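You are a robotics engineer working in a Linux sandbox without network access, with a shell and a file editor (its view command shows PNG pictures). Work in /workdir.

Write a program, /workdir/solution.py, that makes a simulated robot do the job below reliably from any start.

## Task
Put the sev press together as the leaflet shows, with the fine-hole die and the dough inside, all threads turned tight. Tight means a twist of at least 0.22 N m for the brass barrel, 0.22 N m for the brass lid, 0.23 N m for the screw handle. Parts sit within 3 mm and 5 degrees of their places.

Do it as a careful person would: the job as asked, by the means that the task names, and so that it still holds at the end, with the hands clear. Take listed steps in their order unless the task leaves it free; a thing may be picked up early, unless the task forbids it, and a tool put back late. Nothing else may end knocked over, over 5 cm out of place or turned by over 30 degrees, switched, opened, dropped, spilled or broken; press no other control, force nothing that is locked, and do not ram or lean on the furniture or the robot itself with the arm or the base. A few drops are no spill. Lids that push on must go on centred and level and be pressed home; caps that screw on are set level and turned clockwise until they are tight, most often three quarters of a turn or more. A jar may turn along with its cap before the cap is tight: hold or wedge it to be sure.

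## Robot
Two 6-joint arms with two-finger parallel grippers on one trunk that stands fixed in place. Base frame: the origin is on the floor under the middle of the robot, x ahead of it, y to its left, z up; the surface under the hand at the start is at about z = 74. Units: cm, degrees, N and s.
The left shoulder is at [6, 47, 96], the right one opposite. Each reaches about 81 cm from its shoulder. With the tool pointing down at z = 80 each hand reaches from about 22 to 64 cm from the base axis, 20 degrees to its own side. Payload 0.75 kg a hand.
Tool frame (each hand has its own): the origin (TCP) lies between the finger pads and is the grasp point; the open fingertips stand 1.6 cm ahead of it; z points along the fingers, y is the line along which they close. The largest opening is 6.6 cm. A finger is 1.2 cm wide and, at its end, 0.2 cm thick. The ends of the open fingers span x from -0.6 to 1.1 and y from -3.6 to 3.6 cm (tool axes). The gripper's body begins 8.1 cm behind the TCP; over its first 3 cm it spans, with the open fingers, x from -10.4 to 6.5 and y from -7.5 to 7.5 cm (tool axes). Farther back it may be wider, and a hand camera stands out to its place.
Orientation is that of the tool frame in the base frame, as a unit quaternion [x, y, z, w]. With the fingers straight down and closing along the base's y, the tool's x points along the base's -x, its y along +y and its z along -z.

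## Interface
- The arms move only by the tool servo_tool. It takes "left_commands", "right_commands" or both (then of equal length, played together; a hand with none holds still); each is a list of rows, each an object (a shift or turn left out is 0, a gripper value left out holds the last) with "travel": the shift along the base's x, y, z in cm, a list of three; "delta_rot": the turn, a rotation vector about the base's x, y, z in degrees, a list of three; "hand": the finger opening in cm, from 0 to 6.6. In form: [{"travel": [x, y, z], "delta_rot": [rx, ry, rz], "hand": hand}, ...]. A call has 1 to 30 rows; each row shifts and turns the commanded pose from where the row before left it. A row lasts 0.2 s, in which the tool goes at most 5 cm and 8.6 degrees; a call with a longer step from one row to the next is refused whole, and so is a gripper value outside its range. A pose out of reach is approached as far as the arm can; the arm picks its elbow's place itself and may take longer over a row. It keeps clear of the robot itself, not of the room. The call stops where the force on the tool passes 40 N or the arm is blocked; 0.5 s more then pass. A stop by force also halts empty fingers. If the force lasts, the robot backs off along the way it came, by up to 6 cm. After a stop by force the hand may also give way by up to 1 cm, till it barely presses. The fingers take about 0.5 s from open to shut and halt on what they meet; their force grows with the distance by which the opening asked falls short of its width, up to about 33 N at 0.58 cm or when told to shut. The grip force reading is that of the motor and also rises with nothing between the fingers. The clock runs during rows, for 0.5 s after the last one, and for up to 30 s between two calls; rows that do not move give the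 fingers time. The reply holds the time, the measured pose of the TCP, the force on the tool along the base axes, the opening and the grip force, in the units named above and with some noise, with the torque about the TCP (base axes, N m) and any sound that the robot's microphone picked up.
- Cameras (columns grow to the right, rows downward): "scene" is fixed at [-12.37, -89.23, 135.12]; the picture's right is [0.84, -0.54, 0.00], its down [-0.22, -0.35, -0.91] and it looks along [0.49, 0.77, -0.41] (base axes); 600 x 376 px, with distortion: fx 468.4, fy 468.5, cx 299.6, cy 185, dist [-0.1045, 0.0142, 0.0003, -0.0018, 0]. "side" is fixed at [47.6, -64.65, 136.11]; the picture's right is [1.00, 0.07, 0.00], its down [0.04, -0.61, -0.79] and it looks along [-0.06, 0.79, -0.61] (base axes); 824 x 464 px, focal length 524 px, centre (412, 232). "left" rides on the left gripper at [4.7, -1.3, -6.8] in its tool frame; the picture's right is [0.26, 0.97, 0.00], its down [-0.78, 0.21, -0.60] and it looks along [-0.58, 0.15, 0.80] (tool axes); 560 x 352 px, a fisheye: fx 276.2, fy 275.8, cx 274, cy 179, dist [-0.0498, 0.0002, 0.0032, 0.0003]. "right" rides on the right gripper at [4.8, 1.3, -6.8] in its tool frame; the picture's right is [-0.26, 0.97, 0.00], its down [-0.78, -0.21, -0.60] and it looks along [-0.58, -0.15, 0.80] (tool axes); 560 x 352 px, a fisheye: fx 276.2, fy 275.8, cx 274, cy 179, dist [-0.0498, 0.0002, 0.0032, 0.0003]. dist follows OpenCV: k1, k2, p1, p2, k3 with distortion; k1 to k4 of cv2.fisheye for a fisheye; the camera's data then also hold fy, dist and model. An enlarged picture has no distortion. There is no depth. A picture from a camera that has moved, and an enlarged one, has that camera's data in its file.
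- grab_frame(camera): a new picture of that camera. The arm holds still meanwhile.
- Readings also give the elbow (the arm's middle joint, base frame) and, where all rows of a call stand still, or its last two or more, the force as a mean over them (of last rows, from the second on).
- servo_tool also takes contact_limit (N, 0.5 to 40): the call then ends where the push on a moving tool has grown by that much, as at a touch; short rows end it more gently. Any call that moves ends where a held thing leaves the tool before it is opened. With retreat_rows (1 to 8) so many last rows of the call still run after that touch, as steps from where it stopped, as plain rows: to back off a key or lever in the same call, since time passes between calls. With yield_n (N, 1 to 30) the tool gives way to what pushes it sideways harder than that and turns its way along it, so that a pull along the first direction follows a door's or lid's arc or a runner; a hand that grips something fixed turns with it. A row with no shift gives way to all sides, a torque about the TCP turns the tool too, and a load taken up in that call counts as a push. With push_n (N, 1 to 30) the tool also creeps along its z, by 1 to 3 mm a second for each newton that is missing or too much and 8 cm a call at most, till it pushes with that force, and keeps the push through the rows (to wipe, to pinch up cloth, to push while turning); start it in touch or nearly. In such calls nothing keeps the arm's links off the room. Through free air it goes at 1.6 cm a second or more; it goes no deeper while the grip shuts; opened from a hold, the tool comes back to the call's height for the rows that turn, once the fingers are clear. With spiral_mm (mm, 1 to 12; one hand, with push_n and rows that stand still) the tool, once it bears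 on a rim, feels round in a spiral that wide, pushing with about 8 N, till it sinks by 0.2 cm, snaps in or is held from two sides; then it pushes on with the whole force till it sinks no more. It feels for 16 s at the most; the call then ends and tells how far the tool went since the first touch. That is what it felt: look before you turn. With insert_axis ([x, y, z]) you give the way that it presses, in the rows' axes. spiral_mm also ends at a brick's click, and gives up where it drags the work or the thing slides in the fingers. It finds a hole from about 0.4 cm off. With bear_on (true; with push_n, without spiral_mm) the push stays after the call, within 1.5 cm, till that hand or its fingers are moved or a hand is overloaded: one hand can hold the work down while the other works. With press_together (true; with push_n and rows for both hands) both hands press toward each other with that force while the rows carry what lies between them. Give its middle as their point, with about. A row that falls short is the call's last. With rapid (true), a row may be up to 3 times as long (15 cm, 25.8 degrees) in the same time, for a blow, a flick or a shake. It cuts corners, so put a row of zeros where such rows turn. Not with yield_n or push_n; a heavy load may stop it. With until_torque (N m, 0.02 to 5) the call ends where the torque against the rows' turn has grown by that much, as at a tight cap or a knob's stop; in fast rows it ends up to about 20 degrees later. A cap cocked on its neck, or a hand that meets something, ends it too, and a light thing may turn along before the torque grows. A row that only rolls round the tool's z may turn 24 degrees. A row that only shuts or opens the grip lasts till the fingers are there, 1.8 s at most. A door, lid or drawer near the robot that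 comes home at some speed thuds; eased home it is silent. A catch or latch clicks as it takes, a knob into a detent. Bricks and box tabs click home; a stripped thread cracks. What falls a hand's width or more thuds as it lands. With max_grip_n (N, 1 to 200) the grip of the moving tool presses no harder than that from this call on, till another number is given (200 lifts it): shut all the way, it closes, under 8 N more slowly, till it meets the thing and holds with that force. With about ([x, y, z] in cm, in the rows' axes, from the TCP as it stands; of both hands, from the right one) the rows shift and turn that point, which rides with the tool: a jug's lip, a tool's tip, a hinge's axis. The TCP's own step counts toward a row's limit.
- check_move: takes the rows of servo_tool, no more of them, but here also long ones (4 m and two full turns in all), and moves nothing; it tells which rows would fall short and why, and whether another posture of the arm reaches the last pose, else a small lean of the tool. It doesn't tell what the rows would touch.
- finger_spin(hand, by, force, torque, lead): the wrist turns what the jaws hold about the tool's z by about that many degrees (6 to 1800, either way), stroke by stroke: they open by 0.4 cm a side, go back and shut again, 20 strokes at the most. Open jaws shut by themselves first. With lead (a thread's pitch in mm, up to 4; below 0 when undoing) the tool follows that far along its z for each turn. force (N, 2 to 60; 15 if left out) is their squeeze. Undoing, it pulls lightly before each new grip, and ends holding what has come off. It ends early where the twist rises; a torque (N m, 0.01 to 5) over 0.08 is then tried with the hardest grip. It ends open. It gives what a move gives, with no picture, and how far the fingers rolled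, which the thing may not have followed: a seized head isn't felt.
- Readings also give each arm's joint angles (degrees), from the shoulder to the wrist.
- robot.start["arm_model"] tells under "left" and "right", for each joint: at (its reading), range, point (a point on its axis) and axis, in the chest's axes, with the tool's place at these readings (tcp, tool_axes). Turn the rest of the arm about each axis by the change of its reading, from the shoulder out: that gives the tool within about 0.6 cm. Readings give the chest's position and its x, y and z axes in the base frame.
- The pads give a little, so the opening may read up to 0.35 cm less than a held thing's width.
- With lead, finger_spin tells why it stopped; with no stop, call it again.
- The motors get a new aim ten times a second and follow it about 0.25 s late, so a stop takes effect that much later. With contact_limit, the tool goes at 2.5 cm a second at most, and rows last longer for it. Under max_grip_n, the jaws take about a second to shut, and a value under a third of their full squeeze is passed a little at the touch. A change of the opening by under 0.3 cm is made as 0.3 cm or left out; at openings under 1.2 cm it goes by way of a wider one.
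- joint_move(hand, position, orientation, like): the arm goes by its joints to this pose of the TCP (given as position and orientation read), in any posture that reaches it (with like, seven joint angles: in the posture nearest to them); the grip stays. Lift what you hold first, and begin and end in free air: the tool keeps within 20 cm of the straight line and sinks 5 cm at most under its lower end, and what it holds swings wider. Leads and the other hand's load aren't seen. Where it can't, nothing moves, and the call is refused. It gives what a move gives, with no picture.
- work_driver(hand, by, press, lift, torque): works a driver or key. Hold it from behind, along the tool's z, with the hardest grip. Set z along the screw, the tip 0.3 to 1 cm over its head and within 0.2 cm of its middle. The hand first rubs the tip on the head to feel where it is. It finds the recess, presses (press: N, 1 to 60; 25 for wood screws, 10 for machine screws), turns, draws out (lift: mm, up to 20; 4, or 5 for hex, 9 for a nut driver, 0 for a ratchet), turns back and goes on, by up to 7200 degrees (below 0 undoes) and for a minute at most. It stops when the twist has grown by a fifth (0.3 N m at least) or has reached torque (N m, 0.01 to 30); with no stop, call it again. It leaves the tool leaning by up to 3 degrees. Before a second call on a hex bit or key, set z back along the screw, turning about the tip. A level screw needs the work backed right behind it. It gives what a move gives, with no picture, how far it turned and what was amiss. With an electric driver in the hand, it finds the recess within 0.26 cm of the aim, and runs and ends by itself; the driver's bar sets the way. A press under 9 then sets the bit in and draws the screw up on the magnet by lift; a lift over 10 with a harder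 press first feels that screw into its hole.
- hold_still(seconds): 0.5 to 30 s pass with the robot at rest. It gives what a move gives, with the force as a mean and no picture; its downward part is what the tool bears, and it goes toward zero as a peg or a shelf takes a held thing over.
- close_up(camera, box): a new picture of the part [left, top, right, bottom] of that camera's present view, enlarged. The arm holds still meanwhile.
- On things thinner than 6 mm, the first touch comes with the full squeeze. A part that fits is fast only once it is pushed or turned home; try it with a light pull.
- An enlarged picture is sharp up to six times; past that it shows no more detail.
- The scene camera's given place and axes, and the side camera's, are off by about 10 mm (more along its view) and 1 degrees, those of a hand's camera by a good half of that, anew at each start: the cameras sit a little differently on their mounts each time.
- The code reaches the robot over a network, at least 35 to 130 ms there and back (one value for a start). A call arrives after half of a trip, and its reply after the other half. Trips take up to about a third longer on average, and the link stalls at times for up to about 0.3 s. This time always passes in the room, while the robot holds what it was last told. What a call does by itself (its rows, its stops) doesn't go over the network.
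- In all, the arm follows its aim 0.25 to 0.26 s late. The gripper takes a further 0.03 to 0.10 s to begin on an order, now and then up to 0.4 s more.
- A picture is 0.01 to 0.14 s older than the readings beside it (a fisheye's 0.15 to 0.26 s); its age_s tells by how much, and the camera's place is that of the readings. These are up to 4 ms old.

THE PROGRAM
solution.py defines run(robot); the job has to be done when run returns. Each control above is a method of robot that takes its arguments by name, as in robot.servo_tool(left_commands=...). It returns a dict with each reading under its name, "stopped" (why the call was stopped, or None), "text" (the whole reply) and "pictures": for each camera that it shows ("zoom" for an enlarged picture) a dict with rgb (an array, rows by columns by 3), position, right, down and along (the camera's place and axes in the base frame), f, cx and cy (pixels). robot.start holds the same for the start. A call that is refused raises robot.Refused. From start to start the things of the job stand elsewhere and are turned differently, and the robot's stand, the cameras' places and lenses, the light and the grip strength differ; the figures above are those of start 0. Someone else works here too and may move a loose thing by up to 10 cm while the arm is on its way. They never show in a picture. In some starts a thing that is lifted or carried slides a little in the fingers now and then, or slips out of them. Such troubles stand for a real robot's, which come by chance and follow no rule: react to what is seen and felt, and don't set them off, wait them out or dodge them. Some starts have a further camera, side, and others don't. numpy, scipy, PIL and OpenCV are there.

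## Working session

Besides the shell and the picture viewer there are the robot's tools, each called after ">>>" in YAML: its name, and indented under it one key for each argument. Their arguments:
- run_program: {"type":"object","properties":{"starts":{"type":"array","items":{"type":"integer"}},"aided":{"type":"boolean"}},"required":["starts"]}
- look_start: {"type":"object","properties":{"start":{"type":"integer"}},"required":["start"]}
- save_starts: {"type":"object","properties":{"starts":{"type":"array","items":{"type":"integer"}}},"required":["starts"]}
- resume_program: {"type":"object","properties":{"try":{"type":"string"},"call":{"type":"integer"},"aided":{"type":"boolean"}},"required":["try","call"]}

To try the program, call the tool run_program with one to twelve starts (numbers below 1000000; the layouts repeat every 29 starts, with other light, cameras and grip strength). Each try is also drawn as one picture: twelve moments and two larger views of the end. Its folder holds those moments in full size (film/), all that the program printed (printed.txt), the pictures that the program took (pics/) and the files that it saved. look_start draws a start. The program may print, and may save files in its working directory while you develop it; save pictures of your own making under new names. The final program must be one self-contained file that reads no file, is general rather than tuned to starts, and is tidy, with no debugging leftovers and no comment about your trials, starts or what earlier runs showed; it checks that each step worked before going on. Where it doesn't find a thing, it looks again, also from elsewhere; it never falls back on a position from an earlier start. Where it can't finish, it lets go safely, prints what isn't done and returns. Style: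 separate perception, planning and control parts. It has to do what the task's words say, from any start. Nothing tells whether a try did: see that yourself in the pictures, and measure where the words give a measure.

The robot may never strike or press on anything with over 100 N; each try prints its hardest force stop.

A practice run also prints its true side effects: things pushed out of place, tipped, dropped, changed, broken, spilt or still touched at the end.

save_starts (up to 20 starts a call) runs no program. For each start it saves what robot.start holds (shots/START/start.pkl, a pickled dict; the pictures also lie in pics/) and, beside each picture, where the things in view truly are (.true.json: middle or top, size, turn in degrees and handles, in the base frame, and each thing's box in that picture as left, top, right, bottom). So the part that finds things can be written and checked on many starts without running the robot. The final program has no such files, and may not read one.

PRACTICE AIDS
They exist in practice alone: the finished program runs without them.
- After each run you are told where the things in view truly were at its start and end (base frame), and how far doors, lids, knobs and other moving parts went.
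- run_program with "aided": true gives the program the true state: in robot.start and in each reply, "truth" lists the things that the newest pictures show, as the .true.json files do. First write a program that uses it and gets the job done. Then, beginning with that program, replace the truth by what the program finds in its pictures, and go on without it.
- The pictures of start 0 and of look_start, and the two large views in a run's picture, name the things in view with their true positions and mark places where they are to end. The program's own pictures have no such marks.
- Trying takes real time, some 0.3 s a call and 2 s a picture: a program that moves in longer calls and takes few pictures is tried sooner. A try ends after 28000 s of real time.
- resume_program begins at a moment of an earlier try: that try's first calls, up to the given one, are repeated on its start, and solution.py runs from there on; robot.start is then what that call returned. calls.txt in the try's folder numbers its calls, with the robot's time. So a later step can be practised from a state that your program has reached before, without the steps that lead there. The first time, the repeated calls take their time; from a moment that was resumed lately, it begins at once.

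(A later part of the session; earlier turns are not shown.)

```bash
cd /workdir; cat src/d_vision.py src/e_scene.py
```

```text
from c_models import *  # DEV

# ======================================================================================
# Perception, part 1: pictures, and fitting the things' edges to them.
# ======================================================================================

EDGE_SLACK = 2.5

# Each stuff's hues, as a line in (log red/green, log green/blue) from the table's hue, and their scatter.
HUES = {'table': ((-0.03, 0.0), (0.0, 0.02), 0.035), 'grey': ((0.07, -0.04), (0.17, 0.03), 0.035),
        'wood': ((0.22, 0.21), (0.35, 0.39), 0.04), 'dough': ((0.1, 0.33), (0.26, 0.54), 0.04),
        'brass': ((0.27, 0.7), (0.55, 2.2), 0.075), 'red': ((0.45, 0.02), (1.1, 0.1), 0.06),
        'brown': ((0.5, 0.27), (0.75, 0.45), 0.055)}
STUFFS = list(HUES)


def camera_pose(picture):
    axes = np.array([picture['right'], picture['down'], picture['along']]).T
    return pose(picture['position'], Rotation.from_matrix(axes).as_matrix())


def sample(image, uv, how=cv2.INTER_LINEAR):
    """The image's values at pixel positions of any array shape; the last axis holds the channels."""
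    flat = uv.reshape(-1, 2).astype(np.float32)
    count = len(flat)
    if not count:
        return np.zeros(uv.shape[:-1] + (image.shape[2] if image.ndim == 3 else 1,), np.float32)
    flat = np.vstack([flat, np.zeros((-count % 1024, 2), np.float32)]).reshape(-1, 1024, 2)
    values = cv2.remap(image, flat, None, how)
    return values.reshape(flat.shape[0] * 1024, -1)[:count].reshape(*uv.shape[:-1], -1)


class Estimate:
    """A pose with its uncertainty: shifts of its pivot and turns about that, in base axes."""

    def __init__(self, guess, spread=None, pivot=(0, 0, 0), axes=None):
        self.pose, self.guess, self.pivot = guess.copy(), guess.copy(), np.array(pivot, float)
        self.weight = self.covariance = None
        if spread is not None:
            spread = np.asarray(spread, float)
            self.covariance = np.diag(spread ** 2) if spread.ndim == 1 else spread
            if axes is not None:
                frame = np.kron(np.eye(2), axes)
                self.covariance = frame @ self.covariance @ frame.T
            self.weight = np.linalg.inv(self.covariance)

    @property
    def centre(self):
        return carry(self.pose, self.pivot)

    @property
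    def offset(self):
        return np.r_[self.centre - carry(self.guess, self.pivot), turn_vector(self.pose[:3, :3] @ self.guess[:3, :3].T)]

    def step(self, change):
        self.pose = shifted(turned(self.pose, change[3:], self.centre), change[:3])


class Calibration:
    """What an arm's readings miss: an offset of each joint, and of the hand camera on its mount."""

    def __init__(self, chain, mount):
        self.chain, self.mount = chain, mount
        self.offset = np.zeros(12)
        self.weight = np.diag(1 / np.array([1.2, 0.6, 0.7, 2.5, 2.5, 2.5, 0.5, 0.5, 0.9, 0.4, 0.4, 0.3]) ** 2)
        self.covariance = np.linalg.inv(self.weight)

    def step(self, change):
        self.offset = self.offset + change

    def camera(self, reading):
        return self.chain.forward(reading + self.offset[:6]) @ self.mount @ pose(self.offset[6:9], turn(self.offset[9:]))

    def gradient(self, reading):
        """The camera's shift and turn per unit of each offset."""
        camera = self.camera(reading)
        return np.c_[self.chain.jacobian(reading + self.offset[:6], camera[:3, 3]), np.kron(np.eye(2), camera[:3, :3])]


class View:
    """A hand camera's picture with its fisheye lens. eye is the estimate of where the camera truly was."""

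    def __init__(self, picture, calibration, reading, opening=6.6):
        self.rgb = np.asarray(picture['rgb'])
        self.height, self.width = self.rgb.shape[:2]
        self.calibration, self.reading = calibration, reading
        self.eye = Estimate(calibration.camera(reading))
        self.focal = np.array([picture['f'], picture['fy']], float)
        self.middle = np.array([picture['cx'], picture['cy']], float)
        self.dist = np.asarray(picture['dist'], float)
        self.usable = self._clear_of_fingers(opening)
        self._slopes = {}

    def _clear_of_fingers(self, opening):
        """Where the picture is neither dark nor, within the fingers' outlines, of their shiny grey."""
        fingers = np.zeros(self.rgb.shape[:2], np.uint8)
        sections = [(z, *finger_section(z)) for z in np.linspace(1.6, -6.4, 11)]
        for side, pair in itertools.product((-1, 1), zip(sections, sections[1:])):
            corners = [(x, side * (opening / 2 + y), z) for z, left, right, thick in pair for x in (left, right) for y in (0.2, thick)]
            outline = self.pixels(carry(inverse(self.eye.pose) @ self.tool, corners))
            cv2.fillConvexPoly(fingers, cv2.convexHull(outline.astype(np.int32)), 1)
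        smooth = cv2.GaussianBlur(self.rgb, (0, 0), 1.5).astype(int)
        dark = (smooth.max(2) < 85 + 80 * fingers) & (smooth.max(2) - smooth.min(2) < 18 + 6 * fingers)
        dark = cv2.morphologyEx(dark.astype(np.uint8), cv2.MORPH_OPEN, np.ones((7, 7), np.uint8))
        return np.pad(1 - cv2.dilate(dark, np.ones((9, 9), np.uint8))[2:-2, 2:-2], 2)

    def stuffs(self):
        """For each pixel, 1 + the index of the stuff that it shows; 0 where a finger is in the way."""
        light = np.log(cv2.GaussianBlur(self.rgb, (0, 0), 0.8).astype(np.float32) + 6)
        hue = light[..., :2] - light[..., 1:]
        table, some = np.array([-0.05, 0.05]), hue[::4, ::4][self.usable[::4, ::4] > 0]
        for width in (0.06, 0.05, 0.04, 0.03):
            weight = np.exp(-0.5 * ((some - table) ** 2).sum(1) / width ** 2) * (some[:, 0] < 0.02)
            table = (weight @ some + 20 * table) / (weight.sum() + 20)
        misses = []
        for start, end, scatter in HUES.values():
            along, off = np.subtract(end, start, dtype=np.float32), hue - (table + start).astype(np.float32)
            share = np.clip(off @ along / (along @ along), 0, 1)
            misses.append(np.linalg.norm(off - share[..., None] * along, axis=-1) / scatter)
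        return (np.argmin(misses, 0) + 1).astype(np.uint8) * self.usable

    @property
    def tool(self):
        return self.calibration.chain.forward(self.reading + self.calibration.offset[:6])

    def pixels(self, points):
        """Where points of the camera's frame show."""
        x, y, z = points[..., 0], points[..., 1], points[..., 2]
        r = np.hypot(x, y) + 1e-9
        a = np.minimum(np.arctan2(r, z), 1.5)
        k, s = self.dist, a * a
        scale = a * (1 + s * (k[0] + s * (k[1] + s * (k[2] + s * k[3])))) / r
        return np.stack([x * scale, y * scale], -1) * self.focal + self.middle

    def project(self, points):
        """Where points of the base frame show."""
        return self.pixels(carry(inverse(self.eye.pose), points))

    def shows(self, uv):
        return sample(self.usable, np.clip(uv, -9, 9999))[..., 0] > 0

    def slope(self, uv, normals, blur):
        """The change of colour per pixel across the normals."""
        if blur not in self._slopes:
            smooth = cv2.GaussianBlur(np.sqrt(self.rgb.astype(np.float32)), (0, 0), blur)
            self._slopes[blur] = [cv2.Sobel(smooth, cv2.CV_32F, *order, scale=blur / 8) for order in ((1, 0), (0, 1))]
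        du, dv = self._slopes[blur]
        return np.linalg.norm(sample(du, uv) * normals[..., :1] + sample(dv, uv) * normals[..., 1:], axis=-1)


class Sight:
    """One thing in one view; in_front lists the (shape, estimate) pairs that may hide it."""

    def __init__(self, view, shape, estimate, in_front=()):
        self.view, self.shape, self.estimate, self.in_front = view, shape, estimate, in_front
        self.points = np.zeros((0, 3))
        self.agreement = 0.0

    def trace(self, spacing=4.0):
        """Choose points on the edges that should show, about so many pixels apart."""
        view, place = self.view, self.estimate.pose
        eye = view.eye.pose[:3, 3]
        step = float(np.clip(spacing * norm(self.estimate.centre - eye) / view.focal[0], 0.1, 1.0))
        points, tangents = self.shape.edges(carry(inverse(place), eye), step)
        world = carry(place, points)
        uv = view.project(world)
        keep = view.shows(uv)
        for shape, other in self.in_front:
            if other is not self.estimate and keep.any():
                back = inverse(other.pose)
                keep[keep] = ~shape.hides(carry(back, eye), carry(back, world[keep]))
        self.points, self.uv = points[keep], uv[keep]
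        along = unit(view.project(carry(place, self.points + 0.01 * tangents[keep])) - self.uv)
        self.normals = np.c_[-along[:, 1], along[:, 0]]

    def search(self, reach):
        """Find the picture's strongest edges within reach of each point, across its own edge."""
        self.trace()
        blur = 0.8 if reach < 10 else 1.5
        offsets = np.arange(-reach, reach + 0.1, 0.5 if reach < 10 else 1.0)
        uv = self.uv[:, None] + offsets[:, None] * self.normals[:, None]
        slope = self.view.slope(uv, self.normals[:, None], blur)
        before, here, after = slope[:, :-2], slope[:, 1:-1], slope[:, 2:]
        peaks = np.where((here > before) & (here >= after) & self.view.shows(uv[:, 1:-1]), here, 0)
        where = offsets[1:-1] + 0.5 * (offsets[1] - offsets[0]) * (after - before) / np.maximum(2 * here - before - after, 1e-6)
        best = np.argsort(-peaks, axis=1)[:, :5]
        strength = np.take_along_axis(peaks, best, 1) ** 2
        self.strength = strength / (strength + 0.25 ** 2)
        self.found = np.where(strength > 0, np.take_along_axis(where, best, 1), 0)

    def pull(self, blur):
        """For each point: its miss in pixels, its weight, and the miss's gradient in the base frame."""
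        view = self.view
        world = carry(self.estimate.pose, self.points)
        local = carry(inverse(view.eye.pose), world)
        uv = view.pixels(local)
        gradient = np.stack([((view.pixels(local + 0.01 * e) - uv) * self.normals).sum(1) for e in np.eye(3)], 1) * 100
        misses = self.found - ((uv - self.uv) * self.normals).sum(1, keepdims=True)
        chance = self.strength * np.exp(-0.5 * (misses / blur) ** 2)
        total = chance.sum(1)
        self.agreement = float(chance.max(1).mean()) if len(total) else 0.0
        miss = (chance * misses).sum(1) / np.maximum(total, 1e-9)
        return world, miss, total / (total + 0.15), gradient @ view.eye.pose[:3, :3].T


def fit(sights, reach=8.0, calibrate=False):
    """Move the uncertain estimates of things and cameras till the things' edges lie on the pictures' edges.
    With calibrate, each camera is tied to its arm's calibration, which is fitted as well."""
    views = list(dict.fromkeys(sight.view for sight in sights))
    free = [sight.estimate for sight in sights] + [view.eye for view in views]
    free += [view.calibration for view in views if calibrate]
    spans, size = {}, 0
    for estimate in free:
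        if estimate.weight is not None and estimate not in spans:
            spans[estimate] = np.arange(size, size + len(estimate.weight))
            size += len(estimate.weight)
    ties = {view.eye: view for view in views if calibrate}
    for stage in [reach / 2 ** i for i in range(4) if reach / 2 ** i > 4] + [4.0, 3.0]:
        for sight in sights:
            sight.search(stage)
        for blur in np.geomspace(stage / 2, max(stage / 5, 0.8), 5):
            matrix, vector = np.zeros((size, size)), np.zeros(size)
            for estimate, span in spans.items():
                rows = np.eye(len(span))
                if estimate in ties:
                    calibration, reading = ties[estimate].calibration, ties[estimate].reading
                    estimate.guess = calibration.camera(reading)
                    rows, span = np.c_[rows, -calibration.gradient(reading)], np.r_[span, spans[calibration]]
                matrix[np.ix_(span, span)] += rows.T @ estimate.weight @ rows
                vector[span] -= rows.T @ estimate.weight @ estimate.offset
            for sight in sights:
                world, miss, weight, gradient = sight.pull(blur)
                moved = [(e, sign) for e, sign in ((sight.estimate, 1), (sight.view.eye, -1)) if e in spans]
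                if moved:
                    rows = np.hstack([sign * np.c_[gradient, np.radians(np.cross(world - e.centre, gradient))]
                                      for e, sign in moved])
                    span = np.concatenate([spans[e] for e, _ in moved])
                    weight = weight / (EDGE_SLACK * blur) ** 2
                    matrix[np.ix_(span, span)] += rows.T @ (rows * weight[:, None])
                    vector[span] += rows.T @ (miss * weight)
            change = np.linalg.solve(matrix, vector)
            for estimate, span in spans.items():
                estimate.step(change[span])
    covariance = np.linalg.inv(matrix)
    for estimate, span in spans.items():
        estimate.covariance = covariance[np.ix_(span, span)]


def agreement(sights):
    """The share of the sights' edge points that lie on an edge of their picture."""
    counts = np.array([len(sight.points) for sight in sights])
    return float(counts @ [sight.agreement for sight in sights] / max(counts.sum(), 30))
from d_vision import *  # DEV

# ======================================================================================
# Perception, part 2: finding the things, and keeping track of where they are.
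# ======================================================================================

CELL = 0.5
FLAT = ('stand', 'die board', 'barrel board')
VIEW_SPREAD = [0.06] * 3 + [0.12] * 3


def square(centre, half):
    """A grid of points on the table."""
    steps = [np.arange(-round(h / CELL), round(h / CELL) + 1) * CELL for h in np.broadcast_to(half, 2)]
    return np.stack(np.meshgrid(*steps, indexing='ij'), -1) + np.asarray(centre)[:2]


class Evidence:
    """How many of the views show each stuff at the points of some levels over the ground."""

    def __init__(self, views, ground, floor, levels):
        self.ground, self.floor, self.levels = ground, floor, levels
        points = np.stack([np.dstack([ground, floor + level]) for level in levels]).astype(np.float32)
        votes = np.zeros((len(STUFFS) + 1,) + points.shape[:-1], np.float32)
        for view in views:
            rays = points - view.eye.pose[:3, 3]
            distance = np.linalg.norm(rays, axis=-1)
            weight = (30 / np.maximum(distance, 25)) ** 2 * (rays[..., 2] < -0.4 * distance)
            stuff = sample(view.stuffs, view.project(points), cv2.INTER_NEAREST)[..., 0]
            for index in range(1, len(votes)):
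                votes[index] += weight * (stuff == index)
        self.seen = votes.sum(0)
        self.share = dict(zip(STUFFS, votes[1:] / (self.seen + 0.1)))

    def match(self, kind, rest):
        """How well the thing, resting so, explains the stuffs if it stands at each point of the ground."""
        reach = np.linalg.norm(carry(rest, kind.shape.corners)[:, :2], axis=1).max()
        ground = square((0, 0), reach + 1)
        tops = np.nan_to_num(kind.shape.heights(rest, ground), nan=-9)
        bottom = np.fmin.reduce(kind.shape.heights(rest, ground, -1))
        stuff = np.array([solid.stuff for solid in kind.shape.solids])[tops.argmax(0)]
        bodies = [ndimage.binary_fill_holes((tops.max(0) > level - 0.35) & (bottom < level + 0.35)) for level in self.levels]
        rings = [ndimage.binary_dilation(body, iterations=3) & ~body for body in bodies]
        stuff = stuff[tuple(ndimage.distance_transform_edt(tops.max(0) < -8, return_distances=False, return_indices=True))]
        score = np.zeros(self.floor.shape, np.float32)
        for level, (body, ring) in enumerate(zip(bodies, rings)):
            for name in set(stuff[body]):
                kernel = (stuff == name) * (body / np.sum(bodies) - 0.8 * ring / np.sum(rings))
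                score += cv2.filter2D(self.share[name][level], -1, kernel.astype(np.float32), borderType=cv2.BORDER_CONSTANT)
        return score

    def candidates(self, kind, count, yaws=None):
        """The likeliest resting poses of a thing, with their scores."""
        found = []
        for rest, period in kind.rests:
            turns = yaws if yaws is not None else np.arange(0, max(period, 1), 12)
            scores = np.array([self.match(kind, upright((0, 0, 0), yaw) @ rest) for yaw in turns])
            best = scores.max(0)
            peaks = np.argwhere((best == ndimage.maximum_filter(best, 9)) & (best > 0.15))
            for i, j in sorted(peaks, key=lambda peak: -best[tuple(peak)])[:count]:
                place = upright((*self.ground[i, j], self.floor[i, j]), turns[scores[:, i, j].argmax()])
                found.append((float(best[i, j]), place, rest, period))
        return sorted(found, key=lambda one: -one[0])[:count]


def best_views(views, point, count):
    """The views that show the point most closely."""
    near = point + np.array([(0, 0, 0), (2, 0, 0), (-2, 0, 0), (0, 2, 0), (0, -2, 0)])
    worth = [view.shows(view.project(near)).mean() / norm(view.eye.pose[:3, 3] - point) for view in views]
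    return [views[i] for i in np.argsort(worth)[::-1][:count] if worth[i] > 1 / 90]


def right_stuff(views, shape, place, in_front):
    """The share of the thing's top that shows in its own stuff."""
    corners = carry(place, shape.corners)
    ground = square(corners.mean(0), np.ptp(corners, axis=0)[:2] / 2).reshape(-1, 2)
    tops = np.nan_to_num(shape.heights(place, ground), nan=0)
    on = tops.max(0) > 0
    points = np.c_[ground, tops.max(0)][on]
    wanted = np.array([STUFFS.index(solid.stuff) + 1 for solid in shape.solids])[tops.argmax(0)[on]]
    right = seen = 0
    for view in views:
        stuff = sample(view.stuffs, view.project(points), cv2.INTER_NEAREST)[:, 0]
        for other, estimate in in_front:
            back = inverse(estimate.pose)
            stuff[other.hides(carry(back, view.eye.pose[:3, 3]), carry(back, points), 1.0)] = 0
        right, seen = right + (stuff == wanted).sum(), seen + (stuff > 0).sum()
    return right / max(seen, 0.2 * len(points))


def perforation(views, place):
    """How speckled the outer part of a die's floor is against its middle: high for fine holes, low for a star."""
    steps = np.arange(-2.0, 2.01, 0.04)
    grid = np.stack(np.meshgrid(steps, steps), -1)
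    radius = np.linalg.norm(grid, axis=-1)
    floor = carry(place, np.dstack([grid, np.full(radius.shape, 0.2)]))
    outer = inner = 1e-9
    for view in views:
        eye, uv = carry(inverse(place), view.eye.pose[:3, 3]), view.project(floor)
        clear = view.shows(uv) & (np.linalg.norm(grid + (eye[:2] - grid) * 1.2 / (eye[2] - 0.2), axis=-1) < 2.1)
        light = np.log(sample(view.rgb, uv).astype(np.float32) + 10)
        blobs = [cv2.GaussianBlur(light, (0, 0), fine) - cv2.GaussianBlur(light, (0, 0), 2.5 * fine) for fine in (2, 6)]
        ring, middle = clear & (radius > 1.1) & (radius < 1.75), clear & (radius < 0.9)
        if ring.sum() > 800 and middle.sum() > 1000:
            outer += np.median(np.linalg.norm(blobs[0], axis=-1)[ring])
            inner += np.linalg.norm(blobs[1], axis=-1)[middle].mean()
    return outer / inner


class Scene:
    """Where the things are. Parts that sit in the press are kept as poses in the stand's frame."""

    def __init__(self):
        self.things = {}
        self.seated = {}
        self.scores = {}  # DEV

    def place(self, name):
        return self.things['stand'].pose @ self.seated[name] if name in self.seated else self.things[name].pose

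    def shapes(self, but=()):
        """The shape and pose of all that is known."""
        return [(KINDS[name].shape, self.place(name)) for name in (*self.things, *self.seated) if name not in but]

    def press(self):
        """The stand and all that sits in it, as one shape."""
        return Shape(*STAND.solids, *(Moved(solid, place) for name, place in self.seated.items() for solid in KINDS[name].shape.solids))

    def near(self, point, but=(), reach=16.0):
        """The things that may hide what is at this point."""
        return [(shape, Estimate(place)) for shape, place in self.shapes((*but, 'leaflet'))
                if norm((place[:3, 3] - point)[:2]) < reach + np.abs(shape.corners[:, :2]).max() - 6]

    def floor(self, ground):
        """The height of the table, or of the flat thing on it."""
        floor = np.full(ground.shape[:-1], TABLE)
        for name in FLAT:
            if name in self.things:
                floor[np.isfinite(KINDS[name].shape.heights(self.place(name), ground)[0])] = TABLE + 1
        return floor

    def on_table(self, points):
        """Whether these points lie safely on the table, which reaches at least some way past the boards."""
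        corners = np.vstack([carry(self.place(name), KINDS[name].shape.corners) for name in FLAT if name in self.things])
        return bool(((points > corners.min(0)[:2] - 5) & (points < corners.max(0)[:2] + 5)).all())

    def refine(self, name, place, views, spread, reach=8.0):
        """Fit a guess at a thing to the views. Gives its estimate and how well that agrees with them."""
        kind = KINDS[name]
        estimate = Estimate(place, spread, kind.middle)
        in_front = self.near(estimate.centre, [name])
        sights = [Sight(view, kind.shape, estimate, in_front) for view in views]
        if not sights:
            return estimate, 0.0
        fit(sights, reach)
        return estimate, agreement(sights) * min(1.0, right_stuff(views, kind.shape, estimate.pose, in_front) / 0.7)

    def calibrate(self, views, around):
        """Learn the arms' errors from views of the stand, then find the boards and refine on all three."""
        seen = []
        for view in views:
            ground = square(around, 20)
            found = Evidence([view], ground, np.full(ground.shape[:2], TABLE), (0.9,)).candidates(KINDS['stand'], 1)
            if found and found[0][0] > 0.35:
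                place, eye = found[0][1], view.eye.pose
                view.eye = Estimate(eye, [1.5] * 3 + [3.5] * 3, carry(inverse(eye), place[:3, 3]))
                sight = Sight(view, STAND, Estimate(place))
                fit([sight], 16)
                if agreement([sight]) > 0.5:
                    seen.append((view, place))
        if any(sum(view.calibration is calibration for view, _ in seen) < 3 for calibration in {v.calibration for v in views}):
            return False
        stand = self.things['stand'] = Estimate(seen[0][1], [5, 5, 0.02, 0.02, 0.02, 10])
        for view, place in seen:
            half_turn = upright((0, 0, 0), 180 * (place[:3, 0] @ stand.pose[:3, 0] < 0))
            view.eye = Estimate(stand.pose @ half_turn @ inverse(place) @ view.eye.pose, VIEW_SPREAD)
        fit([Sight(view, STAND, stand) for view, _ in seen], 3, calibrate=True)
        for view in views:
            view.eye = Estimate(view.calibration.camera(view.reading), VIEW_SPREAD)
        self.find_furniture(views)
        in_front = [(KINDS[name].shape, self.things[name]) for name in FLAT if name in self.things]
        fit([Sight(view, shape, estimate, in_front) for view in views for shape, estimate in in_front], 8, calibrate=True)
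        for view in views:
            view.eye = Estimate(view.eye.pose)
        return True

    def find_furniture(self, views):
        stand = self.place('stand')[:3, 3]
        for name, offset, levels in (('die board', (0, 25, 0), (0.9,)), ('barrel board', (0, -25, 0), (0.9,)),
                                     ('leaflet', (20, 0, 0), (1, 3, 6, 9))):
            ground = square(stand + offset, (32, 36))
            evidence = Evidence(views, ground, np.full(ground.shape[:2], TABLE), levels)
            best = 0.3
            for _, place, rest, _ in evidence.candidates(KINDS[name], 3, np.arange(-110, -69, 4)):
                if norm((place[:3, 3] - stand - offset)[:2]) < 16:
                    estimate, score = self.refine(name, place @ rest, views, [3, 3, 0.02, 0.02, 0.02, 5], 16)
                    if score > best:
                        best, self.things[name] = score, estimate

    def find(self, names, views, centre, half):
        """Search the views for these loose things. Those that are found are noted; gives their names."""
        for name in names:
            self.things.pop(name, None)
        ground = square(centre, half)
        evidence = Evidence(views, ground, self.floor(ground), (0.4, 1.2, 2.2, 3.4, 5.0))
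        guesses = []
        for name in names:
            for _, place, rest, period in evidence.candidates(KINDS[name], 6):
                near = best_views(views, place[:3, 3] + 1.5 * Z, 6)
                for flip in (0, 180) if name == 'barrel' and period else (0,):
                    guess = place @ upright((0, 0, 0), flip) @ rest
                    estimate, score = self.refine(name, guess, near, [0.7, 0.7, 0.5, 8, 8, 8], 10)
                    guesses.append((score, name, estimate, near))
        dies = []
        for score, name, estimate, near in sorted(guesses, key=lambda guess: -guess[0]):
            if name in self.things or score < 0.15 or self._overlaps(name, estimate.pose, dies):
                continue
            spread = [1, 1, 0.7, 12, 12, 15]
            estimate, score = self.polish(name, estimate.pose, near, spread, 12, flips=name == 'barrel')
            if score < 0.38:
                continue
            if KINDS[name] is KINDS['die']:
                dies.append(estimate.pose)
                name = 'die' if perforation(near, estimate.pose) > 0.24 else 'star die'
                if name in self.things or name in self.seated:
                    continue
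            self.things[name] = self.settled(name, estimate, near)
            self.scores[name] = score  # DEV
        return [name for name in names if name in self.things]

    def _overlaps(self, name, place, others):
        middle = carry(place, KINDS[name].middle)
        known = [carry(self.place(n), KINDS[n].middle) for n in self.things if n not in (*FLAT, 'leaflet')]
        return any(norm((middle - point)[:2]) < 3.0 for point in known + [other[:3, 3] for other in others])

    def polish(self, name, place, views, spread, tries, flips=False):
        """Refine from several guesses, since the edges of shiny brass have many false fits."""
        chance = np.random.default_rng(0)
        best, top = self.refine(name, place, views, spread)
        for attempt in range(tries):
            nudge = chance.normal(size=6) * spread * 0.6
            guess = shifted(turned(best.pose, nudge[3:], best.centre), nudge[:3])
            if flips and attempt % 3 == 2:
                guess = turned(best.pose, 180 * Z + nudge[3:] / 3, best.centre)
            estimate, score = self.refine(name, guess, views, spread)
            if score > top:
                best, top = estimate, score
        return best, top

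    def settled(self, name, estimate, views):
        """A thing that stands about upright on level ground stands quite upright on it."""
        place, shape = estimate.pose, KINDS[name].shape
        ground = square(place[:3, 3], 9)
        under = np.fmin.reduce(shape.heights(upright(place[:3, 3] * [1, 1, 0], bearing(place[:3, 0])), ground, -1)) < 0.1
        floor = self.floor(ground)[under]
        level = np.median(floor)
        if angle(place[:3, 2], Z) > 9 or np.mean(floor == level) < 0.9 or floor.max() > level or abs(place[2, 3] - level) > 0.5:
            return estimate
        guess = upright((*place[:2, 3], level), bearing(place[:3, 0]))
        return self.refine(name, guess, views, [0.3, 0.3, 0.05, 0.1, 0.1, 3], 4)[0]

    def check(self, name, view):
        """Bring a loose thing's place up to date from a close view. Tells whether it is still about there."""
        guess = self.place(name)
        estimate, score = self.polish(name, guess, [view], [0.4, 0.4, 0.2, 5, 5, 5], 6)
        self.scores[name] = score  # DEV
        if score < 0.38:
            return False
        self.things[name] = self.settled(name, estimate, [view])
        return True

    def sight_press(self, view, held=None, reach=6.0):
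        """Bring the stand's place up to date from a view. Tells how well the press agrees with the view."""
        stand = Estimate(self.place('stand'), [0.3, 0.3, 0.08, 0.15, 0.15, 1.5], 8 * Z)
        stand.guess = upright((*stand.pose[:2, 3], TABLE), bearing(stand.pose[:3, 0]))
        sight = Sight(view, self.press(), stand, [held] if held else [])
        fit([sight], reach)
        score = agreement([sight])
        if score > 0.33:
            self.things['stand'] = stand
        return score

    def sight_held(self, name, view, in_hand, spread):
        """Where a held part sits in the hand, and how well that agrees with the view."""
        kind, tool, chance = KINDS[name], view.tool, np.random.default_rng(0)
        best, top = None, -1.0
        for attempt in range(8):
            held = Estimate(tool @ in_hand, spread, carry(inverse(in_hand), 0.8 * Z), tool[:3, :3])
            if attempt:
                held.step(chance.multivariate_normal(np.zeros(6), held.covariance))
            sight = Sight(view, kind.shape, held)
            fit([sight], 12)
            score = agreement([sight]) - 0.004 * held.offset @ held.weight @ held.offset
            if score > top:
                best, top = held, score
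        return inverse(tool) @ best.pose, top
```

```bash
cd /workdir; cat src/f_plan.py src/g_control.py
```

```text
from e_scene import *  # DEV

# ======================================================================================
# Planning: room for the hand, routes, places to look from and ways to hold a part.
# ======================================================================================

OPEN = 6.6
DOWN = np.diag([-1.0, 1.0, -1.0])
FREE_SIGHT = unit([0.0, -0.25, 1.0])   # a ray of the hand camera that passes clear of the fingers


def _skin(low, high, step):
    """Points on the faces of a box."""
    axes = [np.linspace(a, b, int(abs(b - a) / step) + 2) for a, b in zip(low, high)]
    points = np.stack(np.meshgrid(*axes), -1).reshape(-1, 3)
    return points[((points == low) | (points == high)).any(1)]


HAND_BODY = np.vstack([_skin((-3.5, -7.5, -12), (3.2, 7.5, -8.1), 1.8), _skin((3.2, -2.8, -9), (6.5, 2.8, -6), 1.8),
                       _skin((-11.5, -2.8, -16), (-3.5, 2.8, -8.6), 2.2), _skin((-3, -3, -23), (3, 3, -12), 3.0)])


def hand_points(opening, shut_to=None):
    """Points on the hand, and the room that each should have. With shut_to, the fingers' whole sweep."""
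    fingers = []
    for z in (1.6, 1.1, 0.5, -0.2, -1.0, -2.0, -3.5, -5.0, -6.5):
        left, right, thick = finger_section(z)
        inner = (opening if shut_to is None else shut_to) / 2
        for y in np.linspace(inner, opening / 2 + thick, 2 if shut_to is None else 3):
            fingers += [(x, side * y, z) for x in np.linspace(left, right, 3 if z > 0 else 5) for side in (-1, 1)]
    points = np.vstack([fingers, HAND_BODY])
    return points, np.interp(points[:, 2], (-8, -2, 1.6), (1.0, 0.45, 0.2))


class Terrain:
    """The height of what stands on the table, and how much room points have over and beside it."""

    CELL, CORNER, CELLS = 0.25, np.array([0.0, -85.0]), (400, 680)
    ROOMS = (0.0, 0.25, 0.5, 1.0, 2.0, 3.0)

    def __init__(self, things):
        self.height = np.full(self.CELLS, TABLE, np.float32)
        for shape, place in things:
            corners = carry(place, shape.corners)
            low, high = self._cells(corners.min(0) - 0.3), self._cells(corners.max(0) + 0.3)
            span = np.s_[low[0]:high[0] + 1, low[1]:high[1] + 1]
            ground = np.mgrid[span].transpose(1, 2, 0) * self.CELL + self.CORNER
            self.height[span] = np.fmax(self.height[span], np.fmax.reduce(shape.heights(place, ground)))
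        discs = [cv2.getStructuringElement(cv2.MORPH_ELLIPSE, (2 * round(room / self.CELL) + 1,) * 2) for room in self.ROOMS]
        self.grown = np.stack([cv2.dilate(self.height, disc) for disc in discs], -1)

    def _cells(self, points):
        return np.clip(np.round((points[..., :2] - self.CORNER) / self.CELL), 0, np.array(self.CELLS) - 1).astype(int)

    def under(self, points):
        cells = self._cells(np.asarray(points))
        return self.height[cells[..., 0], cells[..., 1]]

    def room(self, points):
        cells = self._cells(points)
        return np.minimum(points[..., 2:].astype(np.float32) - self.grown[cells[..., 0], cells[..., 1]], self.ROOMS).max(-1)

    def spare(self, chain, q, points, needs):
        """The least room, beyond what it needs, of any point of the hand or the forearm in each posture."""
        tool, joints, _ = chain.links(q)
        world = points @ np.swapaxes(tool[..., :3, :3], -1, -2) + tool[..., None, :3, 3]
        forearm = joints[..., 2:3, :] + np.linspace(0, 1, 8)[:, None] * (joints[..., 3:4, :] - joints[..., 2:3, :])
        return np.minimum((self.room(world) - needs).min(-1), self.room(forearm - 3 * Z).min(-1) - 1)


def straight(chain, start, goal):
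    """The joint angles along a straight move between two poses, or None if it leaves the arm's range."""
    shift, spin = goal[:3, 3] - start[:3, 3], turn_vector(goal @ inverse(start))
    shares = np.linspace(0, 1, int(max(norm(shift) / 0.7, norm(spin) / 3)) + 2)[1:]
    path = chain.solve(np.array([pose(start[:3, 3] + s * shift, turn(s * spin) @ start[:3, :3]) for s in shares]))
    sound = chain.margin(path).min() > -6 and (len(path) < 2 or np.abs(np.diff(path, axis=0)).max() < 60)
    return path if sound else None


def route(chain, start, goal, terrain, points, needs):
    """A path of joint angles that keeps clear of the terrain, as low as it can; None if there is none."""
    def raised(q, by):
        tool = chain.forward(q)
        wrist = chain.links(q - by * np.eye(6)[1])[1][3]
        lifted = chain.solve(pose(wrist + chain.hand * tool[:3, 2], tool[:3, :3]))
        return lifted if chain.margin(lifted) > -4 and np.abs(lifted - q).max() < 70 else q - by * np.eye(6)[1]

    ends = terrain.spare(chain, np.array([start, goal]), points, needs)
    lifts = sorted(((a, b) for a in (0, 4, 8, 14, 22, 32) for b in (0, 4, 8, 14, 22, 32)), key=sum)
    for first, last in lifts:
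        marks = [start, raised(start, first), raised(goal, last), goal]
        path = np.vstack([np.linspace(a, b, int(np.abs(b - a).max() / 1.5) + 2)[1:] for a, b in zip(marks, marks[1:])])
        away = [np.abs(path - end).max(1) * 0.12 + spare - 0.3 for end, spare in zip((start, goal), ends)]
        if (terrain.spare(chain, path, points, needs) >= np.minimum(np.minimum(*away), 1.2)).all():
            return path
    return None


def viewpoints(calibration, target, distance, terrain, points, needs):
    """Postures in which the hand camera sees the target from above, with the camera's poses."""
    chain = calibration.chain
    back = inverse(calibration.mount)
    tools = []
    for lean, around in [(0, 0)] + [(lean, a) for lean in (15, 30, 45, 58) for a in range(0, 360, 30)]:
        ray = turn(lean * heading(around)) @ -Z
        axes = turn(swing(FREE_SIGHT, ray))
        tools += [pose(target - distance * ray, turn(roll * ray) @ axes) @ back for roll in range(0, 360, 30)]
    q = chain.solve(np.array(tools))
    q = q[chain.margin(q) > 8]
    q = q[terrain.spare(chain, q, points, needs) > 1.5]
    return q, chain.forward(q) @ calibration.mount


class Hold:
    """A way to hold a part: the tool's pose in the part's frame. The pads meet at `point`, `bite` behind their
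    tips and `aside` off their middle; they close along the y of `axes`, and the tool leans by `tilt` about that
    line, camera up."""

    def __init__(self, point, width, tilt, bite, axes=np.eye(3), aside=0.0, dislike=0.0):
        self.pinch = np.array([0.25 + aside, 0, 1.6 - bite])
        self.tool = pose(point, axes @ turn(tilt * Y) @ DOWN) @ pose(-self.pinch)
        self.width, self.tilt, self.opening = width, tilt, min(OPEN, width + 2.2)
        self.dislike = dislike + (abs(tilt) / 45) ** 1.5 * (1 if tilt > 0 else 2.5)


def _shallow(floor, width, tilt, yaw=0):
    """A hold on a low rim, near the fingers' lowest corner, which comes down to the height `floor`."""
    aside = -0.3 * float(np.clip(tilt / 24, -1, 1))
    height = floor + 0.35 * math.cos(math.radians(tilt)) + (0.65 - abs(aside)) * abs(math.sin(math.radians(tilt)))
    return Hold(height * Z, width, tilt, 0.35, turn(yaw * Z), aside)


def _spins(step, flip_at=None):
    spins = [upright((0, 0, 0), spin) for spin in range(0, 360, step)]
    return np.array(spins + [pose(2 * flip_at * Z, turn(180 * X)) @ spin for spin in spins if flip_at])


class Part:
    """How a part is handled. seat: the height of its place over the stand's foot. Over that: release, where the
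    fingers may leave it; entry, where it meets the press; clear, where it may move sideways.
    spins: turns that leave it the same. twists: the holds by which it is screwed."""

    def __init__(self, seat, release, entry, clear, holds, spins=_spins(15), force=200, twists=()):
        self.seat, self.release, self.entry, self.clear = seat, release, entry, clear
        self.holds, self.spins, self.force, self.twists = holds, spins, force, twists


LEANS = (-30, -15, 0, 12, 24, 36, 48)
STEEP = (-90, -75, -60, -45, 60, 75, 90, 105)
PARTS = {
    'dish': Part(1.2, 0.0, 0.4, 5.4, [Hold((0, 5.62, 2.0), 0.2, tilt, 0.55, turn(-14 * X) @ turn(flip * Z))
                                      for tilt in (-24, -12, 0, 12, 24) for flip in (0, 180)]),
    'yoke': Part(4.42, 0.0, 1.95, 1.95, [_shallow(1.35, 5.44, tilt, yaw) for tilt in LEANS for yaw in range(0, 180, 15)],
                 _spins(180)),
    'die': Part(6.3, 0.2, 0.55, 0.55, [_shallow(0.5, 4.96, tilt) for tilt in LEANS]),
    'barrel': Part(5.65, 0.0, 1.2, 2.05, [Hold(6.0 * Z, 5.48, tilt, 0.9) for tilt in LEANS + STEEP],
                   twists=[Hold(7.0 * Z, 5.48, tilt, 0.9) for tilt in (*LEANS, 60)]),
    'dough': Part(6.5, 5.2, 7.75, 7.75, [Hold(height * Z, 4.2, tilt, 0.7, dislike=dislike) for tilt in LEANS + STEEP
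                                         for height, dislike in ((4.3, 0), (3.5, 0.6))], _spins(15, 2.8), force=4),
    'piston': Part(12.1, 0.9, 2.15, 2.15, [Hold(2.6 * Z, 1.38, tilt, 0.6) for tilt in (*LEANS, 60)]),
    'lid': Part(13.25, 0.0, 1.0, 2.2, [Hold(3.0 * Z, 2.94, tilt, 0.8) for tilt in (*LEANS, 60)],
                twists=[Hold(3.0 * Z, 2.94, tilt, 0.8) for tilt in (*LEANS, 60)]),
    'handle': Part(15.45, 1.2, 1.8, 1.8, [Hold(3.5 * Z, 0.94, tilt, 0.5, turn(yaw * Z)) for yaw in (70, 90, 110)
                                          for tilt in (66, 78, 90, 102, -66, -78, -90)], _spins(180),
                   twists=[Hold(BAR_Z * Z, 2.4, tilt, 0.7) for tilt in (*LEANS, 60)]),
}


def strain(chain, tools, opening, terrain, width=None):
    """How awkward each of these tool poses is to come to, to work at and to leave; inf where it can't be done."""
    shape, tools = tools.shape[:-2], tools.reshape(-1, 4, 4)
    result = np.full(len(tools), np.inf)
    poses = np.stack([tools, tools, tools])
    poses[1, :, :3, 3] -= 5 * tools[:, :3, 2]
    poses[2, :, 2, 3] += 4
    q = chain.solve(poses)
    margin = chain.margin(q).min(0)
    able = np.flatnonzero((margin > 0) & (tools[:, 2, 2] < 0.1) & (np.abs(q - q[0]).max((0, 2)) < 45))
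    points, needs = hand_points(opening, width)
    for batch in np.array_split(able, len(able) // 400 + 1):
        spare = terrain.spare(chain, q[:2, batch], points, needs).min(0)
        cost = np.exp(-margin[batch] / 8) * 2 + np.exp(-np.maximum(spare, 0) / 0.25) + np.abs(q[0, batch, 3]) / 120
        result[batch] = np.where(spare >= 0, cost, np.inf)
    return result.reshape(shape)


def strains(chain, holds, places, terrain):
    """The strain of each hold on a part at each of an array of places, and the tool's poses."""
    tools = places[..., None, :, :] @ np.array([hold.tool for hold in holds])
    return strain(chain, tools, holds[0].opening, terrain, holds[0].width), tools


def best_holds(chain, part, places, terrain):
    """For each of the part's places and holds: the least strain over the part's spins, and the tool's pose for it."""
    cost, tools = strains(chain, part.holds, np.array(places)[:, None] @ part.spins, terrain)
    best = cost.argmin(1)[:, None]
    return np.take_along_axis(cost, best, 1)[:, 0], np.take_along_axis(tools, best[..., None, None], 1)[:, 0]


ARC_STEP = 10


def arcs(chain, holds, place, terrain):
    """For each yaw of the part (in steps) and each hold: how far it can be turned clockwise from there, the worst
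    strain on the first part of that arc, and the tool's pose."""
    cost, tools = strains(chain, holds, place @ _spins(ARC_STEP), terrain)
    q = chain.solve(tools)
    passable = np.isfinite(cost) & np.isfinite(np.roll(cost, 1, 0)) & (np.abs(q - np.roll(q, 1, 0)).max(-1) < 3 * ARC_STEP)
    length, going, worst = np.zeros(cost.shape), np.ones(cost.shape, bool), cost.copy()
    for step in range(len(cost) // 2):
        going &= np.roll(passable, step, 0)
        length += ARC_STEP * going
        worst = np.where(going & (step < 6), np.maximum(worst, np.roll(cost, step + 1, 0)), worst)
    return length, worst, tools


def seatings(chain, part, stand, terrain):
    """For each hold: the least strain of putting the part in the press by it, and the tool's pose for that."""
    place = stand @ pose((part.seat + part.release + 0.15) * Z)
    if not part.twists:
        cost, tools = best_holds(chain, part, [place], terrain)
        return cost[0], tools[0]
    length, cost, tools = arcs(chain, part.holds, place, terrain)
    cost = np.where(length >= 30, cost + 60 / np.maximum(length, 1), np.inf)
    return cost.min(0), tools[cost.argmin(0), np.arange(len(part.holds))]


def free_spots(scene, name, terrain):
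    """Poses in which the part can be left on level ground among the boards."""
    kind, centre = KINDS[name], scene.place('stand')[:3, 3]
    spots = []
    for rest, period in kind.rests:
        for yaw in range(0, max(period, 1), 45):
            place = upright((0, 0, 0), yaw) @ rest
            outline = carry(place, kind.shape.skin)[:, :2]
            outline = np.vstack([outline / 2, outline + 1.5 * unit(outline)])
            for offset in itertools.product(np.arange(-14, 11, 3), np.arange(-45, 46, 3)):
                point = centre[:2] + offset
                ground = terrain.under(outline + point)
                apart = all(norm(point - other) > 5 for _, other in spots[-12:])
                if np.ptp(ground) < 0.3 and ground.max() < TABLE + 1.3 and apart and scene.on_table(outline + point):
                    spots.append((shifted(place, (*point, np.median(ground))), point))
    return [place for place, _ in spots]


class Move:
    """One trip of a part in one hand: to the press, or to a spot from which it can be taken in a better way."""

    def __init__(self, side, hold, tool, spot=None):
        self.side, self.hold, self.tool, self.spot = side, hold, tool, spot


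HOP = 3.0


def plan_move(chains, scene, name, shunned=()):
    """The next move on a part's easiest way to the press, or None. Holds that are shunned cost more."""
    part, sides = PARTS[name], list(chains)
    terrain = Terrain(scene.shapes([name]))
    picks, tools = zip(*(best_holds(chains[side], part, [scene.place(name)], terrain) for side in sides))
    picks = np.array(picks)[:, 0] + [[1.5 * shunned.count((side, hold)) for hold in part.holds] for side in sides]
    finals = np.array([seatings(chains[side], part, scene.place('stand'), terrain)[0] for side in sides])
    finals += [hold.dislike for hold in part.holds]
    total = (picks + finals)[:, None]
    spots = [None]
    if total.min() > finals.min() + HOP + 2 or np.isinf(total.min()):
        spots += free_spots(scene, name, terrain)
    if len(spots) > 1:
        via = np.array([best_holds(chains[side], part, spots[1:], terrain)[0] for side in sides])
        onward = (via + finals[:, None]).min((0, 2))
        onward = np.minimum(onward, (via + (via + onward[:, None]).min(1, keepdims=True)).min((0, 2)) + HOP)
        way = np.array([norm((spot - scene.place(name))[:2, 3]) + norm((spot - scene.place('stand'))[:2, 3]) for spot in spots[1:]])
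        total = np.concatenate([total, picks[:, None] + via + (onward + way / 60)[:, None] + HOP], 1)
    if np.isinf(total.min()):
        return None
    side, spot, hold = np.unravel_index(total.argmin(), total.shape)
    move = Move(sides[side], part.holds[hold], tools[side][0, hold], spots[spot])
    move.cost = total.min()  # DEV
    return move
from f_plan import *  # DEV

# ======================================================================================
# Control: one arm, moved along paths of true joint angles.
# ======================================================================================

DEAD_BAND = np.array([0.22, 0.55, 0.38, 0.08, 0.06, 0.22])   # degrees by which a moving joint trails its aim
STIFFNESS = np.array([0.7, 1.8, 2.2, 0.4, 0.7, 0.18])        # N m per degree


def steps_between(poses):
    """The shifts and the rotation vectors from each pose to the next."""
    turns = poses[1:, :3, :3] @ np.swapaxes(poses[:-1, :3, :3], 1, 2)
    return np.diff(poses[:, :3, 3], axis=0), Rotation.from_matrix(turns).as_rotvec(degrees=True)


class Arm:
    def __init__(self, robot, side):
        self.robot, self.side = robot, side
        self.chain = Chain(robot.start, side)
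        self._read(robot.start)
        mount = inverse(self.chain.forward(self.reading)) @ camera_pose(robot.start['pictures'][side])
        self.calibration = Calibration(self.chain, mount)
        self.aim, self.way = self.chain.forward(self.reading), np.zeros(6)
        self._note_sag()

    def _match(self, tool, turn_noise):
        """Refine the coarse joint readings by the reading of the tool's pose."""
        have = self.chain.forward(self.reading)
        noise = np.array([0.005] * 3 + [turn_noise] * 3)
        miss = np.r_[tool[:3, 3] - have[:3, 3], turn_vector(tool @ inverse(have))] / noise
        rows = self.chain.jacobian(self.reading, have[:3, 3]) / noise[:, None]
        self.reading = self.reading + np.linalg.solve(rows.T @ rows + np.eye(6) / 0.05 ** 2, rows.T @ miss)

    def _read(self, reply):
        side = self.side
        self.reading = np.array(reply[side + '_joint angles'], float)[JOINTS]
        self._match(pose(reply[side + '_position'], Rotation.from_quat(reply[side + '_orientation']).as_matrix()), 0.05)
        self.opening = float(reply[side + '_opening'])
        self.force, self.torque = np.array(reply[side + '_contact_force']), np.array(reply[side + '_torque'])
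        self.stopped, self.text = reply['stopped'], reply['text']

    @property
    def q(self):
        return self.reading + self.calibration.offset[:6]

    @property
    def tool(self):
        return self.chain.forward(self.q)

    def look(self):
        picture = self.robot.grab_frame(camera=self.side)['pictures'][self.side]
        self._match(camera_pose(picture) @ inverse(self.calibration.mount), 0.01)
        return View(picture, self.calibration, self.reading.copy(), self.opening)

    def send(self, aims, rest=1, hand=None, **options):
        """Take the command through these poses, one a row. Tells whether all rows ran."""
        marks = [self.aim]
        for aim in aims:
            start = marks[-1]
            shift, spin = aim[:3, 3] - start[:3, 3], turn_vector(aim @ inverse(start))
            parts = int(max(norm(shift) / 4.8, norm(spin) / 8.4)) + 1
            marks += [pose(start[:3, 3] + s * shift, turn(s * spin) @ start[:3, :3]) for s in np.arange(1, parts + 1) / parts]
        marks += [marks[-1]] * rest
        rows = [{'travel': shift.round(5).tolist(), 'delta_rot': spin.round(5).tolist()}
                for shift, spin in zip(*steps_between(np.array(marks)))]
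        if hand is not None:
            rows[0]['hand'] = float(hand)
        for first in range(0, len(rows), 30):
            self._read(self.robot.servo_tool(**{self.side + '_commands': rows[first:first + 30]}, **options))
            self.aim = marks[min(first + 30, len(rows))]
            if self.stopped:
                self.aim, self.goal, self.way = self.chain.forward(self.reading), self.q, np.zeros(6)
                self.sag = np.zeros(3), np.eye(3)
                return False
        return True

    def _aim_for(self, q):
        plain, (shift, spin) = self.chain.forward(q - self.calibration.offset[:6]), self.sag
        return pose(plain[:3, 3] + shift, plain[:3, :3] @ spin)

    def _note_sag(self):
        """In free air: how far the tool rests off its command, beyond what friction explains."""
        plain = self.chain.forward(self.reading + DEAD_BAND * self.way)
        self.sag, self.goal = (self.aim[:3, 3] - plain[:3, 3], plain[:3, :3].T @ self.aim[:3, :3]), self.q

    def _lead(self, goals, push=None):
        """The aims that bring the joints to these true angles. In free air, it goes by how far they trail now;
        in touch, by how far they trailed before, and adds what makes the push (a force and its point in the tool)."""
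        if push is None:
            self._note_sag()
        aims, turned_at = [], self.goal
        for goal in goals:
            moved = np.abs(goal - turned_at) > 0.06
            self.way = np.where(moved, np.sign(goal - turned_at), self.way)
            turned_at = np.where(moved, goal, turned_at)
            aims.append(self._aim_for(goal + DEAD_BAND * self.way + (0 if push is None else self._bend(goal, *push))))
        self.goal = goals[-1]
        return aims

    def _bend(self, q, force, point):
        """How far the joints give under a force at a point of the tool."""
        lever = np.degrees(self.chain.jacobian(q, carry(self.chain.forward(q), point))[:3]) / 100
        return np.asarray(force) @ lever / STIFFNESS

    def follow(self, path, pace=1.0, push=None, **options):
        """Go along a path of joint angles, easing in and out. A pace of 1 is 17 cm or 35 degrees a second."""
        path = np.vstack([self.q if push is None else self.goal, path])
        shift, spin = steps_between(self.chain.forward(path))
        spans = np.maximum(np.linalg.norm(shift, axis=1) / 3.4, np.linalg.norm(spin, axis=1) / 7.0) / pace
        times = np.r_[0, np.cumsum(spans + 1e-6)]
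        pieces = int(times[-1] / 23) + 1
        for piece in range(pieces):
            count = int(times[-1] / pieces) + 2
            speed = np.minimum(1, np.minimum(np.arange(count) + 1, count - np.arange(count)) / 2)
            at = (piece + np.cumsum(speed) / speed.sum()) * times[-1] / pieces
            goals = np.stack([np.interp(at, times, joint) for joint in path.T], 1)
            if not self.send(self._lead(goals, push), **options):
                return False
        return True

    def glide(self, goal, pace=0.4, **options):
        """Go straight to a pose."""
        path = straight(self.chain, self.tool, goal)
        return path is not None and self.follow(path, pace, **options)

    def bear(self, tools, push, **options):
        """Aim at these poses, one a row, while touching something."""
        path = self.chain.solve(np.array(tools))
        return bool(np.isfinite(path).all()) and self.send(self._lead(path, push), **options)

    def relax(self):
        """Take all strain off what the hand touches."""
        self.way, self.goal = np.zeros(6), self.q
        return self.send([self._aim_for(self.q)], rest=0)

    def settle(self, goal, point=(0, 0, 0), within=0.1, tries=6):
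        """Work against the joints' friction till the point of the tool stands where it does at the goal pose."""
        target = carry(goal, point)
        for _ in range(tries):
            here = carry(self.tool, point)
            miss = target - here
            tilt = turn_vector(goal @ inverse(self.tool))
            if norm(miss[:2]) < within and abs(miss[2]) < within + 0.1 and norm(tilt) < 1.0:
                break
            rows = self.chain.jacobian(self.q, here)
            if abs(miss[2]) < within + 0.1 and norm(miss[:2]) < 0.3 and norm(tilt) < 0.8:
                change = np.zeros(6)
                change[3:5] = np.linalg.solve(rows[:2, 3:5].T @ rows[:2, 3:5] + 0.004 * np.eye(2), rows[:2, 3:5].T @ miss[:2])
            else:
                change = np.linalg.solve(rows.T @ rows + 1e-3 * np.eye(6), rows.T @ np.r_[miss, tilt])
            if not self.send(self._lead([self.q + change]), rest=0):
                break
        self._note_sag()
        return norm((target - carry(self.tool, point))[:2])

    def grip(self, opening, force=200):
        return self.send([self.aim], rest=0, hand=opening, max_grip_n=force)
```

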